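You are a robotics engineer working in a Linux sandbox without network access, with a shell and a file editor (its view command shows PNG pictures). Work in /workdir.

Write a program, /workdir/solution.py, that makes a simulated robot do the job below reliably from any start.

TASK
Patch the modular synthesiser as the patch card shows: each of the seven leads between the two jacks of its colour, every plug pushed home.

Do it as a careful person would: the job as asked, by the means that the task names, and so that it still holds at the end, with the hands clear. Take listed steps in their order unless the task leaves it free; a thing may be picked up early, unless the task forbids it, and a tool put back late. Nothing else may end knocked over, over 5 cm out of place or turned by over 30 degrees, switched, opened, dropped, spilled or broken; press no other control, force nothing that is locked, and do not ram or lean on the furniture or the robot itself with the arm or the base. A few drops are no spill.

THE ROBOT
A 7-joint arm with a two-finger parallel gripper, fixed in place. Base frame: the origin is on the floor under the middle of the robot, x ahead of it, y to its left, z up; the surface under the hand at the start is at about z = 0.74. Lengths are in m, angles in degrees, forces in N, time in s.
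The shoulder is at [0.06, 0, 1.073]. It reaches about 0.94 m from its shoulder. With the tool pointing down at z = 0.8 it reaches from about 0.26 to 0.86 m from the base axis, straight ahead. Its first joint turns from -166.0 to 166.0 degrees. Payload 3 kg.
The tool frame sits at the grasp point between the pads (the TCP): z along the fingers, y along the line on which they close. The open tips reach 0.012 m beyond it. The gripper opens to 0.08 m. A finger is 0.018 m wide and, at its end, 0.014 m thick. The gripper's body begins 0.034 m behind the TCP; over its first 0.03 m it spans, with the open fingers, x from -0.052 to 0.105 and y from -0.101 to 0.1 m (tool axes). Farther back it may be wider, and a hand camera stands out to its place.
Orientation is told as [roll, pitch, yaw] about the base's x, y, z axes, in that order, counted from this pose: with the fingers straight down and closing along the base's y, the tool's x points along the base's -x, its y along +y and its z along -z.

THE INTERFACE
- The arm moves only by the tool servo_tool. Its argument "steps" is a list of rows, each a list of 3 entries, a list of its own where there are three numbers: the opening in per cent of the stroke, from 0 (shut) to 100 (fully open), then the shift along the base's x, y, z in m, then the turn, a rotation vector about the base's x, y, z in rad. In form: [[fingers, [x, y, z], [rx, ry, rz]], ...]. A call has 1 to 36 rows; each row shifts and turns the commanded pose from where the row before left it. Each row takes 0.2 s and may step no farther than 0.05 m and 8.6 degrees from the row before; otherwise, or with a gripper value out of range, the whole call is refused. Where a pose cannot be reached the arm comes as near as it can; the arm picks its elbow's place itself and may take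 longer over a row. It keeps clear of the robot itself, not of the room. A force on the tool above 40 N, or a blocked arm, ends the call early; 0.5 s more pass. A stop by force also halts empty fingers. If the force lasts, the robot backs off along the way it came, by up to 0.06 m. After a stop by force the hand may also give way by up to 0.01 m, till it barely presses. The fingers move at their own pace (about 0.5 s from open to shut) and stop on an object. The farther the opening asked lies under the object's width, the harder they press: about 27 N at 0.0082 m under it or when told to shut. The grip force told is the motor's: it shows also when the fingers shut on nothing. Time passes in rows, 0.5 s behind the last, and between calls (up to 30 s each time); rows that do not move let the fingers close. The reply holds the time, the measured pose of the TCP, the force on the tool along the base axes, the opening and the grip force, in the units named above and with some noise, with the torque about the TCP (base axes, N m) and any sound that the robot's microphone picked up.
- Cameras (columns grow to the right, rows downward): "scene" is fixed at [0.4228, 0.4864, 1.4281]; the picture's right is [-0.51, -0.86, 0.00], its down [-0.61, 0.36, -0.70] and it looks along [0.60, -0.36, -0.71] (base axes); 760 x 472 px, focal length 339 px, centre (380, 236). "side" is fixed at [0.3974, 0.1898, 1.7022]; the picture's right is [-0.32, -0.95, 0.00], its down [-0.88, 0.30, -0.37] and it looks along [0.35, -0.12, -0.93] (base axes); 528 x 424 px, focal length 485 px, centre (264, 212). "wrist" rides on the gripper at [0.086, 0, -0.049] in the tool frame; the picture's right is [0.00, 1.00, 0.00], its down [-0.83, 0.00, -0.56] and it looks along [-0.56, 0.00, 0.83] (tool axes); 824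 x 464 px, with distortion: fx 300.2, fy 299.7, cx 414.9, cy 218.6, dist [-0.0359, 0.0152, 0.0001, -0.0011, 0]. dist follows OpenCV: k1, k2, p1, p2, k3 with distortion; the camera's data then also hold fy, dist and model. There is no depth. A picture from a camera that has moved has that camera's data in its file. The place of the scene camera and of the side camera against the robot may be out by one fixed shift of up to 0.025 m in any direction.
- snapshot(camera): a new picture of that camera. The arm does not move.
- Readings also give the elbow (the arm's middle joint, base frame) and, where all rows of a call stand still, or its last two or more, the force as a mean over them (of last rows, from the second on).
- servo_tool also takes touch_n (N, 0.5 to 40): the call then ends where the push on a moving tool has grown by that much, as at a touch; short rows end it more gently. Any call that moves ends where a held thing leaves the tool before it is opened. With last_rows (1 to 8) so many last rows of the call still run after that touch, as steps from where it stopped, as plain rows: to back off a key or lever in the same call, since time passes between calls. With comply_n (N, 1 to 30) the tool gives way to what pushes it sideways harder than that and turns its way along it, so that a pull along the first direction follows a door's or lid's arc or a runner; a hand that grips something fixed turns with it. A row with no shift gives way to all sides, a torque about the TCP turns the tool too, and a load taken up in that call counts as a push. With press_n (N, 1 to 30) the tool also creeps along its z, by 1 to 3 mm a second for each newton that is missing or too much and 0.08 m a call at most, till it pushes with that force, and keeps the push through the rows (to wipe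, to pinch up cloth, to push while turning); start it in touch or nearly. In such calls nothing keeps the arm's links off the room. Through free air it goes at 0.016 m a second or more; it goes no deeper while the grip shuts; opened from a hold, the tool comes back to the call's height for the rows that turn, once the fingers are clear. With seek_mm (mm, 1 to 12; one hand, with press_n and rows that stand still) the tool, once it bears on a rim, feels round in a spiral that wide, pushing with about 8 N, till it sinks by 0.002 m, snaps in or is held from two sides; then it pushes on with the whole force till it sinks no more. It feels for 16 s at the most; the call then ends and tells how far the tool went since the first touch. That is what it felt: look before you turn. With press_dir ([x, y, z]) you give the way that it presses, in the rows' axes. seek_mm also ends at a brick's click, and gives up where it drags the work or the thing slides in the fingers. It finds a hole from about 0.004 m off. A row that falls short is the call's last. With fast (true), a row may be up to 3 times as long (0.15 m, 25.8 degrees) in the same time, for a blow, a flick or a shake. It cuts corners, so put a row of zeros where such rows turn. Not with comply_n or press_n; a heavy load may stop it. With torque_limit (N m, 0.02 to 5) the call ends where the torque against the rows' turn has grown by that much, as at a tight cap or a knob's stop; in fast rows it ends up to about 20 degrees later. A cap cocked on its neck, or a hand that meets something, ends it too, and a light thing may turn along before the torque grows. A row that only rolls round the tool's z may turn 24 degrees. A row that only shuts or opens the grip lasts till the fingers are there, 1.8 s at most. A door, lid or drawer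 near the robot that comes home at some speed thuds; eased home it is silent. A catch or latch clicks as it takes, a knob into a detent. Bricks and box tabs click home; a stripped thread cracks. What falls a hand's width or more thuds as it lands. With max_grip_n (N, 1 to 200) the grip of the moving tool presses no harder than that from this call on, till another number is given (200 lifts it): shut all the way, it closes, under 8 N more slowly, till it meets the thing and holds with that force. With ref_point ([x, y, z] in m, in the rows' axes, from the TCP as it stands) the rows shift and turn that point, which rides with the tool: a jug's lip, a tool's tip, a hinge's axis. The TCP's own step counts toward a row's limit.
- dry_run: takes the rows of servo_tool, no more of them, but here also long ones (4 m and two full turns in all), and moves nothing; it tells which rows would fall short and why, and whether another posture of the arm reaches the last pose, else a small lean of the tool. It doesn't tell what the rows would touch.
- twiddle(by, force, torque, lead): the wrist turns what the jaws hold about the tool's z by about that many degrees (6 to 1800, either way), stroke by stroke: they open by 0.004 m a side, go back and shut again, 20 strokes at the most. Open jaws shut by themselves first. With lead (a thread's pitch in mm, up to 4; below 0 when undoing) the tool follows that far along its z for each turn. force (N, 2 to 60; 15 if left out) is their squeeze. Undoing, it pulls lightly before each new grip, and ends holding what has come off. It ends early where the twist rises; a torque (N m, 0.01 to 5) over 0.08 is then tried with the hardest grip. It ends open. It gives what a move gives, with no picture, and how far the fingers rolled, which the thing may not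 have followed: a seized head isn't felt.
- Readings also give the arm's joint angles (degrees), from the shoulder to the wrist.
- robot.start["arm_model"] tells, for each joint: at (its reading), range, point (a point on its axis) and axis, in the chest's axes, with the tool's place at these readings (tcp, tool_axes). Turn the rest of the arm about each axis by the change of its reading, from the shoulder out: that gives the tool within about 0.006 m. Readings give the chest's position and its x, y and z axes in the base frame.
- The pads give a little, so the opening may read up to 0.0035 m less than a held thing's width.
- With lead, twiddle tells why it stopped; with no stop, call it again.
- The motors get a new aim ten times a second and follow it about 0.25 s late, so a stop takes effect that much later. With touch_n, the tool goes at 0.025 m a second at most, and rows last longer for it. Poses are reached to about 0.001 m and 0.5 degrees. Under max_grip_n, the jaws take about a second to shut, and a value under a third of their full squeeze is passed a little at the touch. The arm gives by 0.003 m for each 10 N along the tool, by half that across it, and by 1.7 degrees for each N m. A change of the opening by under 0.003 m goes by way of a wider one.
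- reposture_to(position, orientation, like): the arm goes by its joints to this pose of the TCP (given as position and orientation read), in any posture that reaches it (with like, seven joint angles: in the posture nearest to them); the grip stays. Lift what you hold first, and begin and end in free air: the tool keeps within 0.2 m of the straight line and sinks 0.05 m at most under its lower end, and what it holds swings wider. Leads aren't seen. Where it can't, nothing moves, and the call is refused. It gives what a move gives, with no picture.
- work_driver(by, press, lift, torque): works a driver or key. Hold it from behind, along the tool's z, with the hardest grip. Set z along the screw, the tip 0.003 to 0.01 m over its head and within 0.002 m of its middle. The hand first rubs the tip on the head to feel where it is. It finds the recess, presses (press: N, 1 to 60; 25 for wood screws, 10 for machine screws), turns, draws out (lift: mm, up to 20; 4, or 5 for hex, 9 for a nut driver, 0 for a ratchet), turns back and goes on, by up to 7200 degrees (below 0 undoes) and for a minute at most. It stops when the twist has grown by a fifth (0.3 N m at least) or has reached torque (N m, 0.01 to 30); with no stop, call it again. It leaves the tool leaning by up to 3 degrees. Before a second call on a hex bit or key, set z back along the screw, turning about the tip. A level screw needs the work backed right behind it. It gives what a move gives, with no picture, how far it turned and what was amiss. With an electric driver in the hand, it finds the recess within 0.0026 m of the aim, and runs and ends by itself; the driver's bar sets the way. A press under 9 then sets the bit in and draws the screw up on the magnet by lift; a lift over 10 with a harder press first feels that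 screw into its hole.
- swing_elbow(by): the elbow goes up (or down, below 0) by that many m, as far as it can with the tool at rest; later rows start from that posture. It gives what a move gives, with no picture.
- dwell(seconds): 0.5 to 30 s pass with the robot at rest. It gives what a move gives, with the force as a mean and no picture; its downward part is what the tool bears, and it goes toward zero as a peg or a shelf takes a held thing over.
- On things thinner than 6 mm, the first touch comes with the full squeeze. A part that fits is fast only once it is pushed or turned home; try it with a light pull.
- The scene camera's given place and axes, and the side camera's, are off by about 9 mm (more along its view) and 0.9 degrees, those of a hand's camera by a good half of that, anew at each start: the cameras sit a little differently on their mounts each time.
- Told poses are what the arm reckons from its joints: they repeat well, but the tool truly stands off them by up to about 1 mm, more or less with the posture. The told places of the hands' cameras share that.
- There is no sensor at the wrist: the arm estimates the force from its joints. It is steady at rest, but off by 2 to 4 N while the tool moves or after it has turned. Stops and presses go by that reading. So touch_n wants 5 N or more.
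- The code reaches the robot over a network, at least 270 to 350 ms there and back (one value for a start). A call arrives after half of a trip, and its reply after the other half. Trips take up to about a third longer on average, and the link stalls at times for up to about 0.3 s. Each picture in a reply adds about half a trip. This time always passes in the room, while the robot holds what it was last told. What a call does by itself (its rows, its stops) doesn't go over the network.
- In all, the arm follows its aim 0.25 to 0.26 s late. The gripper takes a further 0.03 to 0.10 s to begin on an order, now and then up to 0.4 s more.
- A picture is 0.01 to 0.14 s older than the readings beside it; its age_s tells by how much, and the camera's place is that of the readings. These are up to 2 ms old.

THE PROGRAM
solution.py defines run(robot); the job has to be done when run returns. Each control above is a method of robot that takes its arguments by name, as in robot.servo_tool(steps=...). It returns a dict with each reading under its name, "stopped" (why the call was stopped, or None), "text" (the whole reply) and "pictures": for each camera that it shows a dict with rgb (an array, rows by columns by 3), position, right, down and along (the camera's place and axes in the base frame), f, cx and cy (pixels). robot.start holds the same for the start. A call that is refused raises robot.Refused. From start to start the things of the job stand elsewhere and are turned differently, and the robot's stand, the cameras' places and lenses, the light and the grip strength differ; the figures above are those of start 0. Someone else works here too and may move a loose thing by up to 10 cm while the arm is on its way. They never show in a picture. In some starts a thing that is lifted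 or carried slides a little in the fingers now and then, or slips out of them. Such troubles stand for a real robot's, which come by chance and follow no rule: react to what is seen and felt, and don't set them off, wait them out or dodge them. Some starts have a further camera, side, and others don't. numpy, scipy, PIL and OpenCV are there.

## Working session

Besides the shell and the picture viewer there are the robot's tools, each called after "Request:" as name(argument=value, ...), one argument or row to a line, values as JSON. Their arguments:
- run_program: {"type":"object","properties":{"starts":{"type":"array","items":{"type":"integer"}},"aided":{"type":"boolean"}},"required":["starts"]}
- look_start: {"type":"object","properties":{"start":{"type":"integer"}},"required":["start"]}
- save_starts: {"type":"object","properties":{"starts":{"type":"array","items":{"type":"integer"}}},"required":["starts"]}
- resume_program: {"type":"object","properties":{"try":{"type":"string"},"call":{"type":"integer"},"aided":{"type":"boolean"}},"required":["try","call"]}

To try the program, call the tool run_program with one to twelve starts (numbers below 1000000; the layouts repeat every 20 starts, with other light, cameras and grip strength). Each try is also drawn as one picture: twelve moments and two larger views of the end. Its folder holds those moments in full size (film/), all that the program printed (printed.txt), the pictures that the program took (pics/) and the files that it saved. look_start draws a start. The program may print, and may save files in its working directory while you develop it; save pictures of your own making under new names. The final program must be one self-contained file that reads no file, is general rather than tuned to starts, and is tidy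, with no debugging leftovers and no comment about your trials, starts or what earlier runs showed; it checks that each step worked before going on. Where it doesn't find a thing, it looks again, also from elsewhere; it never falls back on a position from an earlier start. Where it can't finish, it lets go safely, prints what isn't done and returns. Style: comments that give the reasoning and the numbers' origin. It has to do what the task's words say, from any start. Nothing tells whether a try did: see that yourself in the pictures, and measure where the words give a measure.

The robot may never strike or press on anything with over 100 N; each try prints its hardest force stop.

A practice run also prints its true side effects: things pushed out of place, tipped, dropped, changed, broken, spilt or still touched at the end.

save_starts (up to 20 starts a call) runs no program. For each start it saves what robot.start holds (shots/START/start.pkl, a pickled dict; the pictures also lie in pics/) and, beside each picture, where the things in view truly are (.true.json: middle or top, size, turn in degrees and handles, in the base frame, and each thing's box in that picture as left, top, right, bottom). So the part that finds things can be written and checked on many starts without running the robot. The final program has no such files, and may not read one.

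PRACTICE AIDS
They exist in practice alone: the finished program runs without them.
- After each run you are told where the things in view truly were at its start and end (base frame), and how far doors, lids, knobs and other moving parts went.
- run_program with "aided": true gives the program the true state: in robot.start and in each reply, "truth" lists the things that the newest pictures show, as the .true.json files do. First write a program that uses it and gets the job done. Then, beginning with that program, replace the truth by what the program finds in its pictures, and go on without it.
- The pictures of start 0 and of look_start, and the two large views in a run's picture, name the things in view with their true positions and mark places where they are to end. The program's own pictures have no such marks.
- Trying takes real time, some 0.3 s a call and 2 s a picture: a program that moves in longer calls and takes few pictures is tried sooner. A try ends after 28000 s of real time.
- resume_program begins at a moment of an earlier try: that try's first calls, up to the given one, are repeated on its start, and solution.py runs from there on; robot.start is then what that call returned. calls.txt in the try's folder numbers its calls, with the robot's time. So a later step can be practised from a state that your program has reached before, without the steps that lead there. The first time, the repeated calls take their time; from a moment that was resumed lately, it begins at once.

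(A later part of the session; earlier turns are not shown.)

```bash
cd /workdir/dev; tail -n +331 src/70_job.py; cat t16.py
```

```text
        """
        arm, mouth = self.arm, self.panel.world(jack_point(jack))
        entered = arm.pose
        upright = Pose.placing(self.held.pivot, mouth + offset, *entered.angles).at_height(entered.position[2])
        if norm(upright.position - entered.position) > 2.5 * MM:
            arm.ease(unloaded + 3)
            arm.feel(15, upright)
        self.held = self.held.straightened(entered.lean + PLUG_LEAN)
        for sway in (0, 2, -2, 4, -4):
            if 'snap' in arm.sounds or arm.tool.origin[2] < PANEL_Z + 15.5 * MM:     # fingertips on the panel
                break
            arm.press(13, upright.shifted(sway * MM * heading(entered.yaw)))
            print('push', sway, arm.sounds, round(arm.tool.world(self.held.front)[2] / MM - 790, 1), round(arm.load - unloaded), round((arm.tool.origin - upright.position) @ heading(entered.yaw) / MM, 1))  #D
        arm.ease(unloaded)
        if 'snap' not in arm.sounds and self.measure_held(colour, 3):
            gap = arm.tool.world(self.held.front)[2] - PANEL_Z
            if gap < 6 * MM:                    # it is so far in that it stands by itself, and upright
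                arm.fingers(14 * MM)
                self.grip_standing(jack, gap)
                arm.press(13, arm.pose)
                print('push', 'regrip', arm.sounds, round(gap / MM, 1))  #D
                arm.ease(unloaded)
        return 'snap' in arm.sounds

    def grip_standing(self, jack, gap):
        """Shuts the fingers on a plug that stands in a jack, this far short of home."""
        self.held = Held(GRIP_BEHIND_FRONT, 8 * MM, 0.0)
        self.arm.move(self.over(jack_point(jack), gap - PIN_LENGTH, self.arm.pose.yaw), step=0.01)
        self.arm.fingers(0.0)

    def unplug(self, colour, jack):
        arm, yaw = self.arm, self.plug_yaw(jack)
        self.held = Held(GRIP_BEHIND_FRONT, 8 * MM, 0.0)
        hold = self.over(jack_point(jack), -PIN_LENGTH, yaw)
        arm.move(Pose(hold.backed(0.1).position + 0.07 * UP, yaw + 30, -PLUG_LEAN), hold.backed(0.05))
        self.grip_standing(jack, 0.0)
        arm.move(hold.shifted(0.03 * UP), step=0.003)
        del self.seated[jack]
        self.table.forget(colour)

    def recover(self, colour):
        """After a mishap: lays down whatever is in the fingers, in front of the synthesiser."""
        arm, jack = self.arm, self.patch[colour][1]
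        if arm.opening == 0.0 and arm.width > 1 * MM and arm.pose.position[2] > TABLE_Z + 0.045:
            plug = self.landing(colour, jack)
            release = Grip.on_plug(plug).pose.shifted(4 * MM * UP)
            height = max(arm.pose.position[2] + 0.04, PANEL_Z + 0.15)
            arm.move(arm.pose.at_height(arm.pose.position[2] + 0.04),
                     Pose(raised(plug.world([0, 0.07, 0]), height), self.panel.yaw + 50, 5),
                     release.shifted(0.08 * UP), step=0.03)
            self.put_down(release)
        arm.fingers(APPROACH_OPENING)

    def patch_lead(self, colour):
        second, first = self.patch[colour]
        self.go_home()
        self.map_table()
        if first not in self.seated:
            self.draws = 0
            cover = self.table.cover(colour)
            middle = np.median(self.table.points[cover > 0.5], axis=0)
            if norm(self.panel.local(middle)[:2] - (0, -0.22)) > 0.16:
                nearest = min(TABLE_STATIONS, key=lambda station: norm(self.station(*station).position[:2] - middle[:2]))
                self.arm.move(self.station(*nearest))
                self.map_table()
            grip = self.close_in(colour)
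            if grip is None:
                raise Mishap('no grip')
            self.take(colour, grip)
            if grip.ready:
                self.carry_first(colour, first)
                self.insert(colour, first)
            else:
                self.lay_out(colour, grip)
        else:
            self.draws += 1
            grip = self.close_in(colour) if self.draws < 5 else None
            if grip is None:
                self.draws = 0
                self.go_home()
                self.unplug(colour, first)
                self.carry_first(colour, first)
                self.insert(colour, first)
                return
            self.take(colour, grip)
            if grip.ready:
                self.carry_second(first, second)
                self.insert(colour, second)
            else:
                self.draw_out(colour, grip, first)

    def run(self):
        self.survey()
        for colour in sorted(self.patch, key=lambda colour: self.patch[colour][0][1])[:LEADS]:
            for _ in range(ATTEMPTS):
                if all(jack in self.seated for jack in self.patch[colour]):
                    break
                print('=====', colour, len(self.seated))  #D
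                try:
                    self.patch_lead(colour)
                except Mishap as mishap:
                    print('MISHAP', colour, mishap)  #D
                    self.recover(colour)
            else:
                if not all(jack in self.seated for jack in self.patch[colour]):
                    break
        self.go_home()
        self.arm.look()
        print('seated', len(self.seated))  #D


def run(robot):
    Job(robot).run()
exec(open('/workdir/dev/lib.py').read())
data=pickle.load(open('dev/held.pkl','rb'))
def prep(d):
    v=View(d['pic']).mounted(d['mount']); image=blur(np.sqrt(v.rgb),0.6)
    return v,Frame(*d['tool']),[np.sqrt(norm(cv2.Sobel(image,-1,*way))/8+0.02) for way in((1,0),(0,1))]
V=[prep(d) for d in data]
def outline(p):
    sides=([(b,4.9,p['ws']) for b in range(1,6)]+[(b,1.7,.5*p['ws']) for b in range(-12,0,2)]+[(b,np.interp(b,[26,36],[3.8,2.7]),.5*p['ws']) for b in range(28,36)])
    pts=[(b,a,0,0,w,0) for b,a,w in sides]
    r=p['r']
    for a in np.radians([25,38,52,65]):
        pts+=[(0,r*np.sin(a),r*np.cos(a),-r*np.cos(a),p['wa'],1),(0,r*np.sin(a),r*np.cos(a),r*np.cos(a),p['wn'],1)]
    pts+=[(0,.3,r,1.7,p['wr'],1),(0,.9,r,1.5,p['wr'],1)]
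    pts+=[(p['se'],y,1,1,p['we'],1) for y in(2.2,2.5)]+[(p['tip'],.3,0,0,p['wt'],1),(p['tip']+.3,.9,0,0,p['wt'],1)]
    pts+=[(p['sh'],y,p['zh'],p['zh'],p['wh'],1) for y in(4.1,4.5)]
    return np.array([np.multiply(q,[1,s,1,1,1,1]) for q in pts for s in(-1,1)])
def fit(i,O,guess,behind,ts,ds,PRIOR,lo=-99):
    view,tool,edges=V[i]; back,across,near,far,weight,kind=O.T
    kd=guess.below/MM-behind/MM*np.sin(np.radians(guess.tilt))
    def scored(values):
        edge,depth,tilt,side=values.T[...,None]
        cos,sin=np.cos(np.radians(tilt)),np.sin(np.radians(tilt)); below=depth+behind/MM*sin
        facing=(WRIST_CAMERA@PLUG_AXIS/MM-edge)*cos+(WRIST_CAMERA@PLUG_BELOW/MM-below)*sin>0
        rise=np.where(facing,far,near)
        points=tool.world(np.stack([edge-back*cos+rise*sin,below-back*sin-rise*cos,side+across],-1)@np.array([PLUG_AXIS,PLUG_BELOW,(0,1,0)])*MM)
        f=sum(view.sample(points[:,kind==w],edges[w])@weight[kind==w] for w in(0,1))
        doubt=((depth-kd)/ds)**2+((tilt-guess.tilt)/ts)**2+(np.maximum(lo-tilt,0)/2)**2
        return f/weight.sum()-PRIOR*doubt[:,0]
    best=np.array([guess.edge/MM,kd,guess.tilt,0.])
    for spans,counts in(((2,0,0,1.5),(9,1,1,9)),((2,0,21,0),(11,1,15,1)),((.4,.8,4,.3),(3,3,9,3)),((.15,.4,1.5,.1),(3,3,7,1))):
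        steps=np.meshgrid(*[np.linspace(-s,s,c) if c>1 else [0] for s,c in zip(spans,counts)])
        tr=best+np.reshape(steps,(4,-1)).T; best=tr[scored(tr).argmax()]
    e,dp,t,_=best
    return Held(e*MM,dp*MM+behind*np.sin(np.radians(t)),t)
G={}
for i,d in enumerate(data):
    if d['low']:
        v,T,_=V[i]; yaw=Rotation.from_matrix(T.axes@FINGERS_DOWN).as_euler('ZXY',degrees=True)[0]
        f=T.local(raised(T.origin-.021*heading(yaw),LYING_Z+.020)); g=Held(f@PLUG_AXIS,f@PLUG_BELOW,d['lean']-45+6)
        e=find_barrel_end(v,T,d['c'],d['grey'],g.below)
        if e and e>.014: G[i]=Held(e,g.below+(e-g.edge)*np.tan(np.radians(d['lean']-45)),g.tilt)
def ev(p,show=False):
    O=outline(p); E=[]
    for i,g in G.items():
        d=data[i]; h=fit(i,O,g,0,p['ts'],p['ds'],.015,d['lean']-45-2)
        E.append((h.tilt-d['t'],h.tip@PLUG_BELOW/MM-d['b']-25*np.sin(np.radians(d['t'])),h.pivot@PLUG_BELOW/MM-d['b']+(d['a']-h.pivot@PLUG_AXIS/MM)*np.tan(np.radians(d['t'])),d['lean'],d['t']))
        if show and abs(E[-1][0])>3.5: print(d['run'],d['n'],d['c'],round(d['lean']),round(d['t']),round(h.tilt),np.round(E[-1][1:3],1))
    E=np.array(E)
    if show:
        for m in(E[:,3]>40)&(E[:,4]<4),(E[:,3]>40)&(E[:,4]>=4),(E[:,3]<40)&(E[:,3]>20),E[:,3]<20: print(m.sum(),'mean',E[m,:3].mean(0).round(1),'sd',E[m,:3].std(0).round(1))
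    return np.sqrt((np.minimum(E[:,0]**2,64)*(1+(E[:,3]<40))).mean())
P=dict(ws=1,r=5,wa=1.2,wn=.5,wr=1.5,se=36.1,we=2,tip=-13.8,wt=2.5,sh=26,zh=2,wh=1,ts=15,ds=.5)
if __name__=='__main__':
    print(len(G),ev(P,True)); best=ev(P)
    ST=dict(tip=.15,se=.2,sh=.25,r=.3,wn=.5,wr=1,we=1,wt=1,wh=1,ws=.5,ts=8,zh=1,wa=.5)
    for rnd in range(2):
        for k,s in ST.items():
            for sg in(1,-1):
                q=dict(P); q[k]=round(P[k]+sg*s,2)
                if k[0]=='w' and q[k]<0: continue
                v=ev(q)
                if v<best-.02: best,P=v,q; break
    print(P,ev(P,True))
```

```bash
cd /workdir/dev; cat src/20_panel.py src/25_colour.py src/30_card.py
```

```text
# ---------------------------------------------------------------- the synthesiser
# Sizes were measured on rectified close-ups.  The panel's frame has its origin in
# the middle of the face, u from SEQ to AMP, and v from the jacks to the knobs.

MODULE = 56 * MM
MODULE_TINTS = [(215, 215, 208), (228, 220, 170), (215, 215, 208), (185, 210, 212), (228, 220, 170), (215, 215, 208)]
MODULE_US = (np.arange(6) - 2.5) * MODULE
CASE = np.array([181, 69]) * MM                 # half its length and depth, cheeks included
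ROW_V = {'back': -9 * MM, 'front': -43 * MM}
JACKS = ([('back', column) for column in (0, 1, 2, 4, 5, 6, 7, 8, 10, 11)]
         + [('front', column) for column in (0, 1, 2, 3, 4, 5, 6, 7, 9, 11)])
SCREWS = [(u + side * 20.17 * MM, end * 60.65 * MM, 0.0) for u in MODULE_US for side in (-1, 1) for end in (-1, 1)]


def jack_point(jack):
    row, column = jack
    return np.array([(column - 5.5) * MODULE / 2, ROW_V[row], 0.0])


class Sketch:
    """A drawing of something flat on a grid, with soft edges."""

    def __init__(self, grid, colour):
        self.points, self.pitch = grid.points()[..., :2], grid.pitch
        self.image = np.full(grid.shape + (3,), colour, np.float32)

    def _paint(self, outside, colour):
        cover = np.clip(0.5 - outside / self.pitch, 0, 1)[..., None]
        self.image += (cover * (np.array(colour) - self.image)).astype(np.float32)

    def box(self, middle, half, colour):
        self._paint((np.abs(self.points - middle[:2]) - half).max(-1), colour)

    def disc(self, middle, radius, colour):
        self._paint(norm(self.points - middle[:2]) - radius, colour)


def sketch_panel(grid):
    sketch = Sketch(grid, (190, 160, 110))
    sketch.box((0, 0), CASE - 1 * MM, (95, 60, 35))
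    sketch.box((0, 0), (3 * MODULE, 66.3 * MM), (55, 55, 50))
    for number, (u, tint) in enumerate(zip(MODULE_US, MODULE_TINTS)):
        sketch.box((u, 0), (27.7 * MM, 64.25 * MM), tint)
        sketch.box((u, -41 * MM), (25.6 * MM, 15.3 * MM), 70)
        sketch.box((u, 52 * MM), (13 * MM, 4 * MM), 0.7 * np.array(tint))      # the module's name
        for side, radius in ([(0, 10.5)] if number in (2, 3) else [(-14, 6), (14, 6)]):
            sketch.disc((u + side * MM, 24 * MM), radius * MM, 45)              # its knobs
    for screw in SCREWS:
        sketch.disc(screw, 2.6 * MM, 95)
    for jack in JACKS:
        u, v, _ = jack_point(jack)
        sketch.box((u, v + 10 * MM), (9 * MM, 3 * MM), 150)                     # its label
        sketch.disc((u, v), 4.1 * MM, 140)
        sketch.disc((u, v), 2.1 * MM, 35)
    return sketch.image


def spot_panel(view):
    """(score, frame) of the best match of the panel's sketch anywhere before the robot."""
    pitch = 4 * MM
    outline = Grid((-0.18, 0.18), (-0.064, 0.064), pitch)
    pattern = blur(sketch_panel(outline), 0.8)
    area = Grid((-0.7, 0.7), (0.3, 1.05), pitch)
    points, soft = area.points(), blur(view.rgb, 0.8)
    best = (-1.0, None)
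    for yaw in range(-100, 101, 3):
        plane = Frame.facing((0, 0, PANEL_Z), yaw)
        image = view.sample(plane.world(points), soft)
        score, column, row = peak(cv2.matchTemplate(image, pattern, cv2.TM_CCOEFF_NORMED))
        if score > best[0]:
            best = (score, Frame.facing(plane.world(area.point(column, row) - outline.point(0, 0)), yaw))
    return best


# Flat, sharply printed spots, each with the half size of the patch that is matched:
# the screws, the rear corners of neighbouring output boxes, and the jacks.
LANDMARKS = ([(screw, (5 * MM, 5 * MM)) for screw in SCREWS]
             + [((u, -25.7 * MM, 0.0), (7 * MM, 3.5 * MM)) for u in MODULE_US[1:] - MODULE / 2]
             + [(jack_point(jack), (5 * MM, 5 * MM)) for jack in JACKS])
FINE_GRID = Grid((-0.2, 0.2), (-0.095, 0.095), 0.5 * MM)
FINE_SKETCH = blur(sketch_panel(FINE_GRID)[..., 1], 1.2)


def find_landmarks(view, panel, reach):
    """Panel points and the pixels that show them, when the panel's frame is right to within reach."""
    image = view.sample(panel.world(FINE_GRID.points()))[..., 1]
    radius, near = round(reach / FINE_GRID.pitch), 6
    margin = radius + near
    maps = []
    for point, half in LANDMARKS:
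        column, row = np.rint(FINE_GRID.cell(point)).astype(int)
        wide, high = np.rint(np.array(half) / FINE_GRID.pitch).astype(int)
        patch = FINE_SKETCH[row - high:row + high + 1, column - wide:column + wide + 1]
        around = image[row - high - margin:row + high + margin + 1, column - wide - margin:column + wide + margin + 1]
        maps.append(cv2.matchTemplate(around, patch, cv2.TM_CCOEFF_NORMED))
    # The shift that most landmarks agree on rules out look-alikes; each is then sought near that shift.
    agreement = blur(sum(cv2.dilate(np.clip(scores - 0.3, 0, 1), np.ones((7, 7))) for scores in maps), 1.5)
    left, top = np.rint(peak(agreement[near:-near, near:-near])[1:]).astype(int)
    points, found = [], []
    for (point, _), scores in zip(LANDMARKS, maps):
        score, column, row = peak(scores[top:top + 2 * near + 1, left:left + 2 * near + 1])
        if score > 0.7 and 0 < column < 2 * near and 0 < row < 2 * near:
            points.append(point)
            found.append(point + FINE_GRID.pitch * np.array([left + column - margin, margin - top - row, 0]))
    return np.reshape(points, (-1, 3)), view.project(panel.world(np.reshape(found, (-1, 3))))


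PIXEL_NOISE = 0.35
POSE_SPREAD = np.repeat([1 * MM, np.radians(1.0)], 3)       # units of a 6-vector of shift and turn


def calibrate(views, panel):
    """Fits the panel's frame and the camera's error on its mount to pictures from varied attitudes.

    Returns the frame, the error and the number of landmarks that fit in each picture.
    """
    mount_spread = np.repeat([8.0, 0.7], 3) * POSE_SPREAD   # the mount is off by about 5 mm and 0.5 degrees
    arm_spread = np.repeat([0.5, 0.08], 3) * POSE_SPREAD    # the arm's own error differs with its posture
    level_spread = np.array([50, 50, 0.7, 0.1, 0.1, 10]) * POSE_SPREAD
    start = Frame.facing(raised(panel.origin, PANEL_Z), panel.yaw)
    values = np.zeros((2 + len(views), 6))

    def placed(values):
        frame, mount = start.nudged(values[0] * level_spread), values[1] * mount_spread
        return frame, mount, [view.mounted(mount + own * arm_spread) for view, own in zip(views, values[2:])]

    def misses(values):
        frame, _, cameras = placed(values.reshape(-1, 6))
        return [(camera.project(frame.world(points)) - pixels) / PIXEL_NOISE
                for camera, (points, pixels) in zip(cameras, matches)]

    def residuals(values):
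        return np.concatenate([softened(miss).ravel() for miss in misses(values)] + [values])

    for reach in (20 * MM, 12 * MM, 2 * MM):
        panel, mount, cameras = placed(values)
        matches = [find_landmarks(camera, panel, reach) for camera in cameras]
        values = least_squares(residuals, values.ravel(), x_scale='jac', max_nfev=25).x.reshape(-1, 6)
    panel, mount, _ = placed(values)
    return panel, mount, [int((norm(miss) < 3).sum()) for miss in misses(values)]


def softened(miss):
    """Residuals that grow only as a root beyond the noise, so that a false match weighs little."""
    return miss / (1 + (miss ** 2).sum(-1, keepdims=True) / 2) ** 0.3


def refind_panel(view, panel):
    """The panel's frame as this one picture shows it, or None.

    It takes up the arm's error in the present posture, which a fixed frame would not.
    """
    spread = np.array([5, 5, 2, 0.12, 0.12, 0.3]) * POSE_SPREAD
    values = np.zeros(6)

    def misses(values):
        return (view.project(panel.nudged(values * spread).world(points)) - pixels) / PIXEL_NOISE

    for reach in (8 * MM, 1 * MM):
        points, pixels = find_landmarks(view, panel.nudged(values * spread), reach)
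        values = least_squares(lambda x: np.append(softened(misses(x)), x), values, x_scale='jac').x
    return panel.nudged(values * spread) if (norm(misses(values)) < 4).sum() >= 6 else None


# ---------------------------------------------------------------- colours
# A hue is (log red/green, log blue/green), less that of the panel's grey modules.  This takes
# out the light and the camera's cast; what is left was measured on the card and the leads.

HUES = {'red': (1.0, -0.07), 'orange': (0.57, -0.72), 'yellow': (0.15, -1.12), 'green': (-0.66, -0.57),
        'blue': (-0.44, 0.62), 'purple': (0.44, 0.8), 'pink': (0.5, 0.24)}
COLOURS = list(HUES)
WOOD = np.array([0.12, -0.22], np.float32)


def hue(rgb):
    logs = np.log(rgb + 6.0)                    # the offset keeps the grain of dark pixels down
    return logs[..., ::2] - logs[..., 1:2]


def measure_grey(views, panel):
    """The hue of the bare strip between the jack rows of the three grey modules."""
    strip = [[(u + step * MM, -19 * MM, 0.0) for step in range(-20, 21, 4)] for u in MODULE_US[[0, 2, 5]]]
    samples = np.concatenate([view.sample(panel.world(strip)).reshape(-1, 3) for view in views])
    return np.median(hue(samples[samples.min(1) > 20]), axis=0)


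def classify(hues):
    """For a map of hues: the lead whose colour lies in each one's direction from bare wood,
    and how much of the pixel it covers (0 to 1).  Grain and glare stay under a fifth of the way."""
    ways = (np.array(list(HUES.values())) - WOOD).astype(np.float32)
    number = ((blur(hues, 1.0) - WOOD) @ (ways / norm(ways)[:, None]).T).argmax(-1)
    share = ((hues - WOOD) * (ways / norm(ways)[:, None] ** 2)[number]).sum(-1)
    return number, np.clip((share - 0.2) / 0.55, 0, 1)


# ---------------------------------------------------------------- the patch card
# An A3 sheet that stands at 60 degrees.  Its frame has the origin in the middle of the
# lower edge and v up the sheet.  It shows the modules as stripes and each jack as a dot.

CARD_SIZE = np.array([420, 297]) * MM
CARD_TILT = 60.0
CARD_STRIPE = 66 * MM
CARD_ROW_V = {'back': 209 * MM, 'front': 151 * MM}


def dot_point(jack):
    row, column = jack
    return np.array([(column - 5.5) * CARD_STRIPE / 2, CARD_ROW_V[row], 0.0])


def sketch_card(grid):
    """What any patch card shows; the dots' colours are left open."""
    sketch = Sketch(grid, (235, 232, 222))
    for number, tint in enumerate(MODULE_TINTS):
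        middle = ((number - 2.5) * CARD_STRIPE, 185 * MM)
        sketch.box(middle, (33.5 * MM, 81 * MM), 110)
        sketch.box(middle, (32.5 * MM, 80 * MM), 0.95 * np.array(tint))
    for jack in JACKS:
        sketch.disc(dot_point(jack), 8 * MM, 140)
    for entry in range(7):                      # the legend: a swatch and a line of text for each lead
        u, v = (-190 + 206 * (entry // 4)) * MM, (86 - 22 * (entry % 4)) * MM
        sketch.box((u, v), 8.5 * MM, 120)
        sketch.box((u + 96 * MM, v), (82 * MM, 4.5 * MM), 180)
    return sketch.image


def spot_card(view, panel):
    """(score, frame) of the best match of the card's sketch behind the synthesiser."""
    soft = blur(view.rgb, 0.7)

    def search(middle, pitch, slide, yaws, distances):
        v_range = (0.03, 0.225)                 # the synthesiser may hide the foot, the fingers the top
        pattern = blur(sketch_card(Grid((-0.204, 0.204), v_range, pitch)), 0.8)
        points = Grid((-0.204 - slide, 0.204 + slide), v_range, pitch).points()
        best = (-1.0, None)
        for yaw in middle.yaw + yaws:
            for distance in distances:
                plane = Frame.facing(middle.origin + distance * heading(yaw), yaw, CARD_TILT)
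                scores = cv2.matchTemplate(view.sample(plane.world(points), soft), pattern, cv2.TM_CCOEFF_NORMED)
                score, column, _ = peak(scores)
                if score > best[0]:
                    best = (score, Frame(plane.world([column * pitch - slide, 0, 0]), plane.axes))
        return best

    behind = Frame.facing(raised(panel.origin, TABLE_Z), panel.yaw)
    _, card = search(behind, 6 * MM, 0.21, np.arange(-30, 31, 3), np.arange(0.07, 0.34, 0.009))
    return search(card, 3 * MM, 0.012, np.arange(-3, 4), np.arange(-8, 9, 2) * MM)


def read_card(view, card, grey):
    """{colour: its two jacks}, or None unless each colour is on just two dots."""
    spots = Grid((-4 * MM, 4 * MM), (-4 * MM, 4 * MM), 2 * MM).points().reshape(-1, 3)
    dots = view.sample(card.world([dot_point(jack) + spots for jack in JACKS]))
    known = np.array(list(HUES.values()) + [(0.0, 0.0)])        # unused jacks are white
    nearest = norm(np.median(hue(dots) - grey, axis=1)[:, None] - known).argmin(1)
    patch = {colour: [jack for jack, number in zip(JACKS, nearest) if number == COLOURS.index(colour)]
             for colour in COLOURS}
    return patch if all(len(jacks) == 2 for jacks in patch.values()) else None
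```

```bash
cd /workdir/dev; cat src/40_table.py; cat debug.py lib.py stat.py t11.py ev.sh mp.py
```

```text
# ---------------------------------------------------------------- the leads on the table
# Sizes were measured on close-ups: a bare pin, a coloured barrel, a tapering sleeve, the cable.

PIN_LENGTH = 14 * MM
BARREL_LENGTH = 26 * MM
BARREL_RADIUS = 5 * MM
LYING_Z = TABLE_Z + BARREL_RADIUS               # of a lying plug's axis


def standardised(patches):
    """Each patch (the last two axes) with zero mean and unit length, so that products are correlations."""
    centred = patches - patches.mean((-2, -1), keepdims=True)
    return centred / np.sqrt((centred ** 2).sum((-2, -1), keepdims=True) + 1.0)


class Shape:
    """A round piece of a lead seen from above, given by its radius (mm) at places (mm) along it."""

    def __init__(self, places, radii):
        self.spots = Grid((-8 * MM, 8 * MM), (places[0] * MM, places[-1] * MM), 1 * MM).points()
        across, along, _ = np.moveaxis(self.spots, -1, 0) / MM
        inside = np.clip(np.interp(along, places, radii) - np.abs(across) + 0.5, 0, 1)
        self.pattern = standardised(blur(inside.astype(np.float32), 0.8))
        self.half_size = np.array([7, places[-1]]) * MM
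        self.thickness = 2 * max(radii) * MM

    def takes_in(self, frame, points):
        return (np.abs(frame.local(points)[..., :2]) < self.half_size).all(-1)


# A plug's frame has its origin in the middle of the barrel and v towards the cable.
PLUG = Shape([-19, -13.5, -12.5, 12.5, 13.5, 22.5, 23.5, 25], [-1, -1, 5, 5, 4, 2.5, 2, 2])
CABLE = Shape([-8, 8], [2, 2])


def box_corners(frame, u_range, v_range, w_range):
    return frame.world([(u, v, w) for u in u_range for v in v_range for w in w_range])


def blank_hull(mask, pixels):
    cv2.fillConvexPoly(mask, cv2.convexHull(np.rint(np.clip(pixels, -20000, 20000)).astype(np.int32)), 0)


class Table:
    """A map of the table from above; each picture renews the part that it shows."""

    GRID = Grid((-0.65, 0.65), (-0.55, 0.35), 1 * MM)

    def __init__(self, panel, card, grey):
        self.panel, self.card, self.grey = panel, card, grey
        self.frame = Frame.facing(raised(panel.origin, LYING_Z - 1 * MM), panel.yaw)
        self.points = self.frame.world(self.GRID.points())
        self.hues = np.full(self.GRID.shape + (2,), WOOD)
        self.seen = np.zeros(self.GRID.shape, bool)
        self.top = self.half_size = self.on_top = self.number = self.covered = self.thick = None

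    def cell(self, points):
        return self.GRID.cell(self.frame.local(points))

    def sample(self, image, points):
        cells = self.cell(points).astype(np.float32).reshape(len(points), -1, 2)
        return cv2.remap(image, cells, None, cv2.INTER_LINEAR).reshape(np.shape(points)[:-1])

    def renew(self, view, tool):
        eye = view.camera.origin
        clear = np.ones(view.rgb.shape[:2], np.float32)
        for side in (-1, 1):                    # the fingers, 20 mm apart or less, up to their knuckles
            finger = [(x, side * y, z) for x in (-0.012, 0.012)
                      for y, z in ((0, 0.015), (0.027, 0.015), (0, -0.03), (0.05, -0.03))]
            blank_hull(clear, view.project(tool.world(finger)))
        shown = (view.sample(self.points, clear) > 0.99).astype(np.uint8)
        shown &= norm(self.points[..., :2] - eye[:2]) < 1.4 * (eye[2] - TABLE_Z)    # slanting rays smear
        case = box_corners(self.panel, (-CASE[0], CASE[0]), (-CASE[1], CASE[1]), (TABLE_Z - PANEL_Z, 0.0))
        card = box_corners(self.card, (-0.215, 0.215), (0, min(CARD_SIZE[1], eye[2] - TABLE_Z)), (-0.005, 0.005))
        for corners in (case, np.vstack([card, [raised(corner, TABLE_Z) for corner in card]])):
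            drop = np.maximum(eye[2] - corners[:, 2:], 0.005)
            blank_hull(shown, self.cell(eye + (corners - eye) * (eye[2] - self.frame.origin[2]) / drop))
        shown = cv2.erode(shown, np.ones((5, 5))) > 0
        self.hues[shown] = (hue(view.sample(self.points)) - self.grey)[shown]
        self.seen |= shown
        self._sort()

    def _sort(self):
        self.number, self.covered = classify(self.hues)
        disc = cv2.getStructuringElement(cv2.MORPH_ELLIPSE, (9, 9))       # fits into a barrel, not into a cable
        self.thick = cv2.morphologyEx((self.covered > 0.4).astype(np.uint8), cv2.MORPH_OPEN, disc) > 0

    def find_edges(self):
        """Fits the rectangle that takes in most wood and least else; the room begins beyond it."""
        soft = blur(self.hues, 3.0)
        wood = np.median(soft[self.seen & (norm(self.points - self.frame.origin) < 0.3)], axis=0)
        # Wall and floor count five times as much, since other furniture may be of wood too.
        other = cv2.morphologyEx((norm(soft - wood) > 0.09).astype(np.uint8), cv2.MORPH_OPEN, np.ones((25, 25)))
        evidence = np.where(self.seen, 1.0 - 6.0 * other, -0.05).astype(np.float32)
        grid = Grid((-0.6, 0.6), (-0.6, 0.6), 5 * MM)
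        middle = grid.shape[0] // 2
        best = -np.inf
        for yaw in self.frame.yaw + np.arange(-30, 31):
            frame = Frame.facing(self.frame.origin, yaw)
            image = self.sample(evidence, frame.world(grid.points()))
            spans = [slice(middle - 40, middle + 40)] * 2
            for axis in (1, 0, 1, 0):
                sums = np.cumsum(image[spans[0]].sum(0) if axis else image[:, spans[1]].sum(1))
                spans[axis] = slice(sums[:middle].argmin() + 1, middle + sums[middle:].argmax() + 1)
            rows, columns = spans
            if image[rows, columns].sum() > best:
                best = image[rows, columns].sum()
                low, high = grid.point(np.array([columns.start, columns.stop]) - 0.5,
                                       np.array([rows.stop, rows.start]) - 0.5)
                self.top, self.half_size = Frame(frame.world((low + high) / 2), frame.axes), (high - low)[:2] / 2
        self.on_top = self.overhang(self.points) < -20 * MM        # a shelf's side may pass for a colour

    def overhang(self, points):
        """How far points lie beyond the table's edges; negative on the table."""
        return (np.abs(self.top.local(points)[..., :2]) - self.half_size).max(-1)

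    def cover(self, colour):
        return self.covered * (self.on_top & (self.number == COLOURS.index(colour)))

    def forget(self, colour):
        """Wipes a lead that has been picked up off the map."""
        self.hues[cv2.dilate((self.cover(colour) > 0.3).astype(np.uint8), np.ones((5, 5))) > 0] = WOOD
        self._sort()

    def find(self, shape, cover, sigma, least_score):
        """Frames of the places where the shape lies in a colour's cover, the clearest first.

        It is sought along the ridges that stay bright under a blur of sigma (mm).
        """
        def scored(points):
            return (standardised(self.sample(cover, points)) * shape.pattern).sum((-2, -1))

        def placed(values):
            return Frame.facing(raised(values * MM, LYING_Z), 3 * values[2])

        soft = blur(cover, sigma)
        places = self.points[soft > np.maximum(0.55, cv2.dilate(soft, np.ones((5, 5))) - 0.03)]
        places = places[::3 + len(places) // 500]
        if not len(places):
            return []
        yaws = np.arange(0, 360, 10)
        scores = np.transpose([scored(places[:, None, None] + shape.spots @ turn('z', yaw - 90).T) for yaw in yaws])
        found = []
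        while scores.max() > least_score - 0.15:
            place, way = np.unravel_index(scores.argmax(), scores.shape)
            guess = np.append(places[place, :2] / MM, yaws[way] / 3)
            fit = minimize(lambda values: -scored(placed(values).world(shape.spots)), guess, method='Nelder-Mead',
                           options={'initial_simplex': guess + 1.5 * np.eye(4, 3), 'xatol': 0.05, 'fatol': 1e-3})
            frame = placed(fit.x)
            scores[shape.takes_in(frame, places)] = scores[place] = 0
            if -fit.fun > least_score and not any(shape.takes_in(other, frame.origin) for other in found):
                found.append(frame)
        return found

    def clutter(self, colour, piece, pose, reach):
        """Areas (square mm) of cables and of plugs, other than the piece itself, under the fingertips."""
        fingers = Frame.facing(pose.frame.world([0, 0, 5 * MM]), pose.yaw)
        spots = fingers.world(Grid((-reach, reach), (-10 * MM, 12 * MM), 1 * MM).points())
        column, row = np.moveaxis(np.rint(self.cell(spots)).astype(int), -1, 0)
        at = np.clip(row, 0, self.GRID.shape[0] - 1), np.clip(column, 0, self.GRID.shape[1] - 1)
        own = (self.number[at] == COLOURS.index(colour)) & (np.abs(piece.local(spots)[..., 0]) < 7.5 * MM)
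        covered = self.covered[at] * ~own
        return covered[~self.thick[at]].sum(), covered[self.thick[at]].sum()


# ---- development wrapper
import pickle as _pickle, time as _time, traceback as _tb
np.set_printoptions(precision=4, suppress=True, linewidth=200)
_KNOWN = ('t','position','orientation','contact_force','ft_torque','width','gripper_force','joint angles','elbow','chest position','chest axes','stops so far','mean force','truth')
_log = open('log.txt', 'w', buffering=1)
_print = print
def print(*a, **k):
    _print(*a, file=_log, **k)
class _Logged:
    def __init__(s, robot):
        s._r = robot; s.start = robot.start; s.Refused = robot.Refused; s.n = 0; s.calls = 0; s.last = robot.start; s.t0 = _time.time(); s.truth = None
    def __getattr__(s, name):
        f = getattr(s._r, name)
        def call(**k):
            t = _time.time(); r = f(**k); s.calls += 1
            if name == 'snapshot':
                cam = k['camera']; s.truth = r.get('truth')
                _pickle.dump(dict(pic=r['pictures'][cam], r={a: b for a, b in s.last.items() if a != 'pictures'}, truth=s.truth), open('s%03d_%s.pkl' % (s.calls, cam), 'wb'))
                print('   #%d snap %s' % (s.calls, cam), _true(s.truth))
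            elif 'position' in r and name != 'dry_run':
                s.last = r
                extra = [l[:150] for l in r['text'].split('\n') if l.split(':')[0] not in _KNOWN and not l.startswith('joints allow')]
                print('   #%d %s[%s] t=%.1f w=%.0f p=%s o=%s f=%s g=%.4f q=%s e=%s %s %s' % (s.calls, name[:5], len(k.get('steps', [])), r['t'], _time.time() - s.t0, r['position'], r['orientation'], r.get('mean force', r['contact_force']), r['width'], [round(q) for q in r['joint angles']], [round(q, 2) for q in r['elbow']], {a: b for a, b in k.items() if a != 'steps'} or '', extra or ''))
            else:
                print('   #%d %s %s' % (s.calls, name, r['text'][:300].replace('\n', ' | ')))
            return r
        return call
_NOW = {}
def _true(truth):
    if not truth or 'colour' not in _NOW: return ''
    P = _NOW['job'].panel
    return ' '.join('%s t%d' % ((P.local(t['centre']) * 1000).round().astype(int).tolist(), t['tilt']) for t in truth if _NOW['colour'] in t['name'] and 'plug' in t['name'])
_patch_lead = Job.patch_lead
def _pl(self, colour):
    _NOW.update(job=self, colour=colour)
    _pickle.dump(dict(panel=(self.panel.origin, self.panel.axes), card=(self.table.card.origin, self.table.card.axes), mount=self.arm.mount, grey=self.grey, top=(self.table.top.origin, self.table.top.axes, self.table.half_size)), open('state.pkl', 'wb'))
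    return _patch_lead(self, colour)
Job.patch_lead = _pl
_inner = run
def run(robot):
    global _ROBOT
    _ROBOT = _Logged(robot)
    try:
        _inner(_ROBOT)
    except Exception:
        print(_tb.format_exc()); _print(_tb.format_exc()[-600:])
    _print(''.join(l for l in open('log.txt') if l.startswith(('MISHAP','seated')))[:500], end='')
    _print('END wall %.0f calls %d' % (_time.time() - _ROBOT.t0, _ROBOT.calls))
import glob,pickle,json,sys,time
for _f in sorted(glob.glob('/workdir/dev/src/*.py')): exec(compile(open(_f).read(),_f,'exec'))
def start(k): return pickle.load(open(f'/workdir/shots/{k}/start.pkl','rb'))
def save(name,im,scale=1):
    im=np.clip(im,0,255).astype('u1')
    if im.ndim==3: im=im[...,::-1]
    if scale!=1: im=cv2.resize(im,None,fx=scale,fy=scale,interpolation=cv2.INTER_AREA if scale<1 else cv2.INTER_CUBIC)
    cv2.imwrite('/workdir/pics/'+name+'.png',im)
def tile(ims,cols):
    ims=[np.dstack([i]*3) if i.ndim==2 else i for i in ims]
    H=max(i.shape[0] for i in ims)+3;W=max(i.shape[1] for i in ims)+3
    ims=[cv2.copyMakeBorder(i.astype('f4'),0,H-i.shape[0],0,W-i.shape[1],0) for i in ims]
    while len(ims)%cols: ims.append(np.zeros_like(ims[0]))
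    return np.vstack([np.hstack(ims[r:r+cols]) for r in range(0,len(ims),cols)])
def label(im,t):
    im=np.ascontiguousarray(np.clip(im,0,255).astype('u1')); cv2.putText(im,str(t),(4,16),0,.55,(255,0,255),2); return im
np.set_printoptions(precision=4,suppress=True,linewidth=200)
def shots(run):
    return [pickle.load(open(f,'rb')) for f in sorted(glob.glob(f'/workdir/runs/{run}/s[0-9]*_wrist.pkl'),key=lambda f:int(f.split('/s')[-1].split('_')[0]))]
def shot(run,n,cam='wrist'): return pickle.load(open(f'/workdir/runs/{run}/s{n:03d}_{cam}.pkl','rb'))
def toolof(r): return Frame(r['position'],Rotation.from_euler('xyz', r['orientation'], degrees=True).as_matrix()@FINGERS_DOWN)
def sheet(run,ns,cols=3,scale=0.75,crop=None,name='a'):
    ims=[]
    for n in ns:
        f=glob.glob(f'/workdir/runs/{run}/s{n:03d}_*.pkl')[0]; im=pickle.load(open(f,'rb'))['pic']['rgb']
        if crop: im=im[crop[0]:crop[1],crop[2]:crop[3]]
        ims.append(label(cv2.resize(im,None,fx=scale,fy=scale,interpolation=cv2.INTER_AREA if scale<1 else cv2.INTER_CUBIC),n))
    save(name,tile(ims,cols))
import sys,re,glob,numpy as np
FR=dict(red=0,orange=1,yellow=2,green=3,blue=4,purple=6,pink=9)
for d in sorted(glob.glob(f'/workdir/runs/{sys.argv[1]}_start*')):
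    L=open(d+'/log.txt').read().split('\n'); out=[]; col=None; pend=None; truth=''
    for l in L:
        if l.startswith('====='):
            c=l.split()[1]
            if c!=col: out.append('\n  '+c[:3]+':')
            col=c
        elif 'snap wrist' in l: truth=l
        elif l.startswith('lane'): pend='L%s>'%l.split()[-1]
        elif l.startswith('draw'): pend='D>'
        elif l.startswith('lay'): out.append('lay')
        elif l.startswith('taut'): out.append('T'+l[4:].replace(' ','')[:9])
        elif l.startswith('poke'): out.append('.' if int(l.split()[-1])<6 else '(%s)'%l.split()[-1])
        elif l.startswith('push'): out.append(('R' if 'regrip' in l else '')+('S' if 'snap' in l else 'j'))
        elif l.startswith('MISHAP'): out.append('!'+''.join(w[0] for w in l.split()[2:7])); pend=None
        elif l.startswith('grip') and pend:
            u=(FR[col]-5.5)*28; ps=[tuple(map(int,m)) for m in re.findall(r'\[(-?\d+), (-?\d+), (-?\d+)\] t(\d+)',truth)]
            ps=[p for p in ps if not (abs(p[0]-u)<4 and abs(p[1]+43)<4)]
            if not ps: g=re.findall(r'-?\d+',l); ps=[(int(g[0]),int(g[1]),0,-1)]
            p=ps[0]; out.append('%s(%d,%d t%d %s)'%(pend,p[0]-u,-43-p[1],p[3],l.split()[2][0]+re.findall(r'-?\d+',l.split(']')[1])[1])); pend=None
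    print(d.split('/')[-1],' '.join(out).replace('. ','.'))
exec(open('/workdir/dev/lib.py').read())
import re
# held estimates against the truth, and what followed
for d in sorted(glob.glob('runs/%s*'%sys.argv[1])):
    run=d.split('/')[-1]
    L=open(f'runs/{run}/log.txt').read().split('\n'); n=None; out=[]; g=''
    for i,l in enumerate(L):
        m=re.match(r'\s+#(\d+) snap',l)
        if m: n=int(m.group(1))
        if l.startswith('grip'): g=re.findall(r'-?\d+',l.split(']')[1])[1]
        if l.startswith('held'):
            w=l.split(); c=w[1]; s=shot(run,n); T=toolof(s['r'])
            lean=Rotation.from_matrix(T.axes @ FINGERS_DOWN).as_euler('ZXY', degrees=True)[2]
            if lean>0: out.append('\n%s#%d %s L%s'%(run[9:],n,c[:3],g))
            out.append('|'+('unseen' if w[2]=='unseen' else '%.0f,%.0f,%.0f'%tuple(map(float,w[2:5]))))
            ps=[t for t in s['truth'] or [] if c in t['name'] and 'plug' in t['name']]
            if not ps: continue
            p=min(ps,key=lambda t:norm(np.array(t['centre'])-T.origin)); loc=T.local(p['centre'])
            if norm(loc)>0.04: continue
            if lean>0:
                t=90-p['tilt']+lean-45; out.append('<%.0f,%.0f,%.0f>'%(loc@PLUG_AXIS*1e3+11*np.cos(np.radians(t)),loc@PLUG_BELOW*1e3+11*np.sin(np.radians(t)),t))
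            else: out.append('<%d>'%p['tilt'])
        if l.startswith('poke'): out.append('p'+l.split()[3])
        if l.startswith('push'): out.append(('R' if 'regrip' in l else '')+('S' if 'snap' in l else 'j%.0f'%float(l.split()[3])))
        if l.startswith('MISHAP') and 'jack' in l: out.append('FAIL')
    print(' '.join(out).replace(' <','<').replace(' j','j'),end='')
#!/bin/bash
# ev.sh run [from-pattern] : events, with truth of the snapshot before 'grip' lines
awk '/snap wrist/{t=$0; sub(/ snap wrist/,"",t); sub(/^ +/,"",t); gsub(/, /," ",t)} /^(=====|grip|lay|lane|draw|taut|poke|push|MISHAP|seated|Trace|  File|[A-Za-z]*Error|check|look)/{ s=$0; gsub(/\. /," ",s); gsub(/\.\]/,"]",s); gsub(/ +/," ",s); if ($1=="grip"||$1=="MISHAP"||$1=="poke") {if (t!=last) s=s " | " t; last=t}; print s}' /workdir/runs/$1/log.txt | sed -n "/${2:-=====}/,\$p"
exec(open('/workdir/dev/lib.py').read())
# mp.py cols scale crop(r0,r1,c0,c1|-) run:n,n ... ; upright mosaics
cols,scale=int(sys.argv[1]),float(sys.argv[2]); crop=[int(x) for x in sys.argv[3].split(',')] if sys.argv[3]!='-' else [0,464,0,824]
ims=[]
for a in sys.argv[4:]:
    run,ns=a.split(':')
    for n in ns.split(','):
        im=(shots(run)[-1] if n=='last' else shot(run,int(n)))['pic']['rgb'][crop[0]:crop[1],crop[2]:crop[3]][::-1,::-1]
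        ims.append(label(cv2.resize(im,None,fx=scale,fy=scale,interpolation=cv2.INTER_AREA if scale<1 else cv2.INTER_CUBIC),run[-2:].strip('t')+':'+n))
save('a',tile(ims,cols))
```

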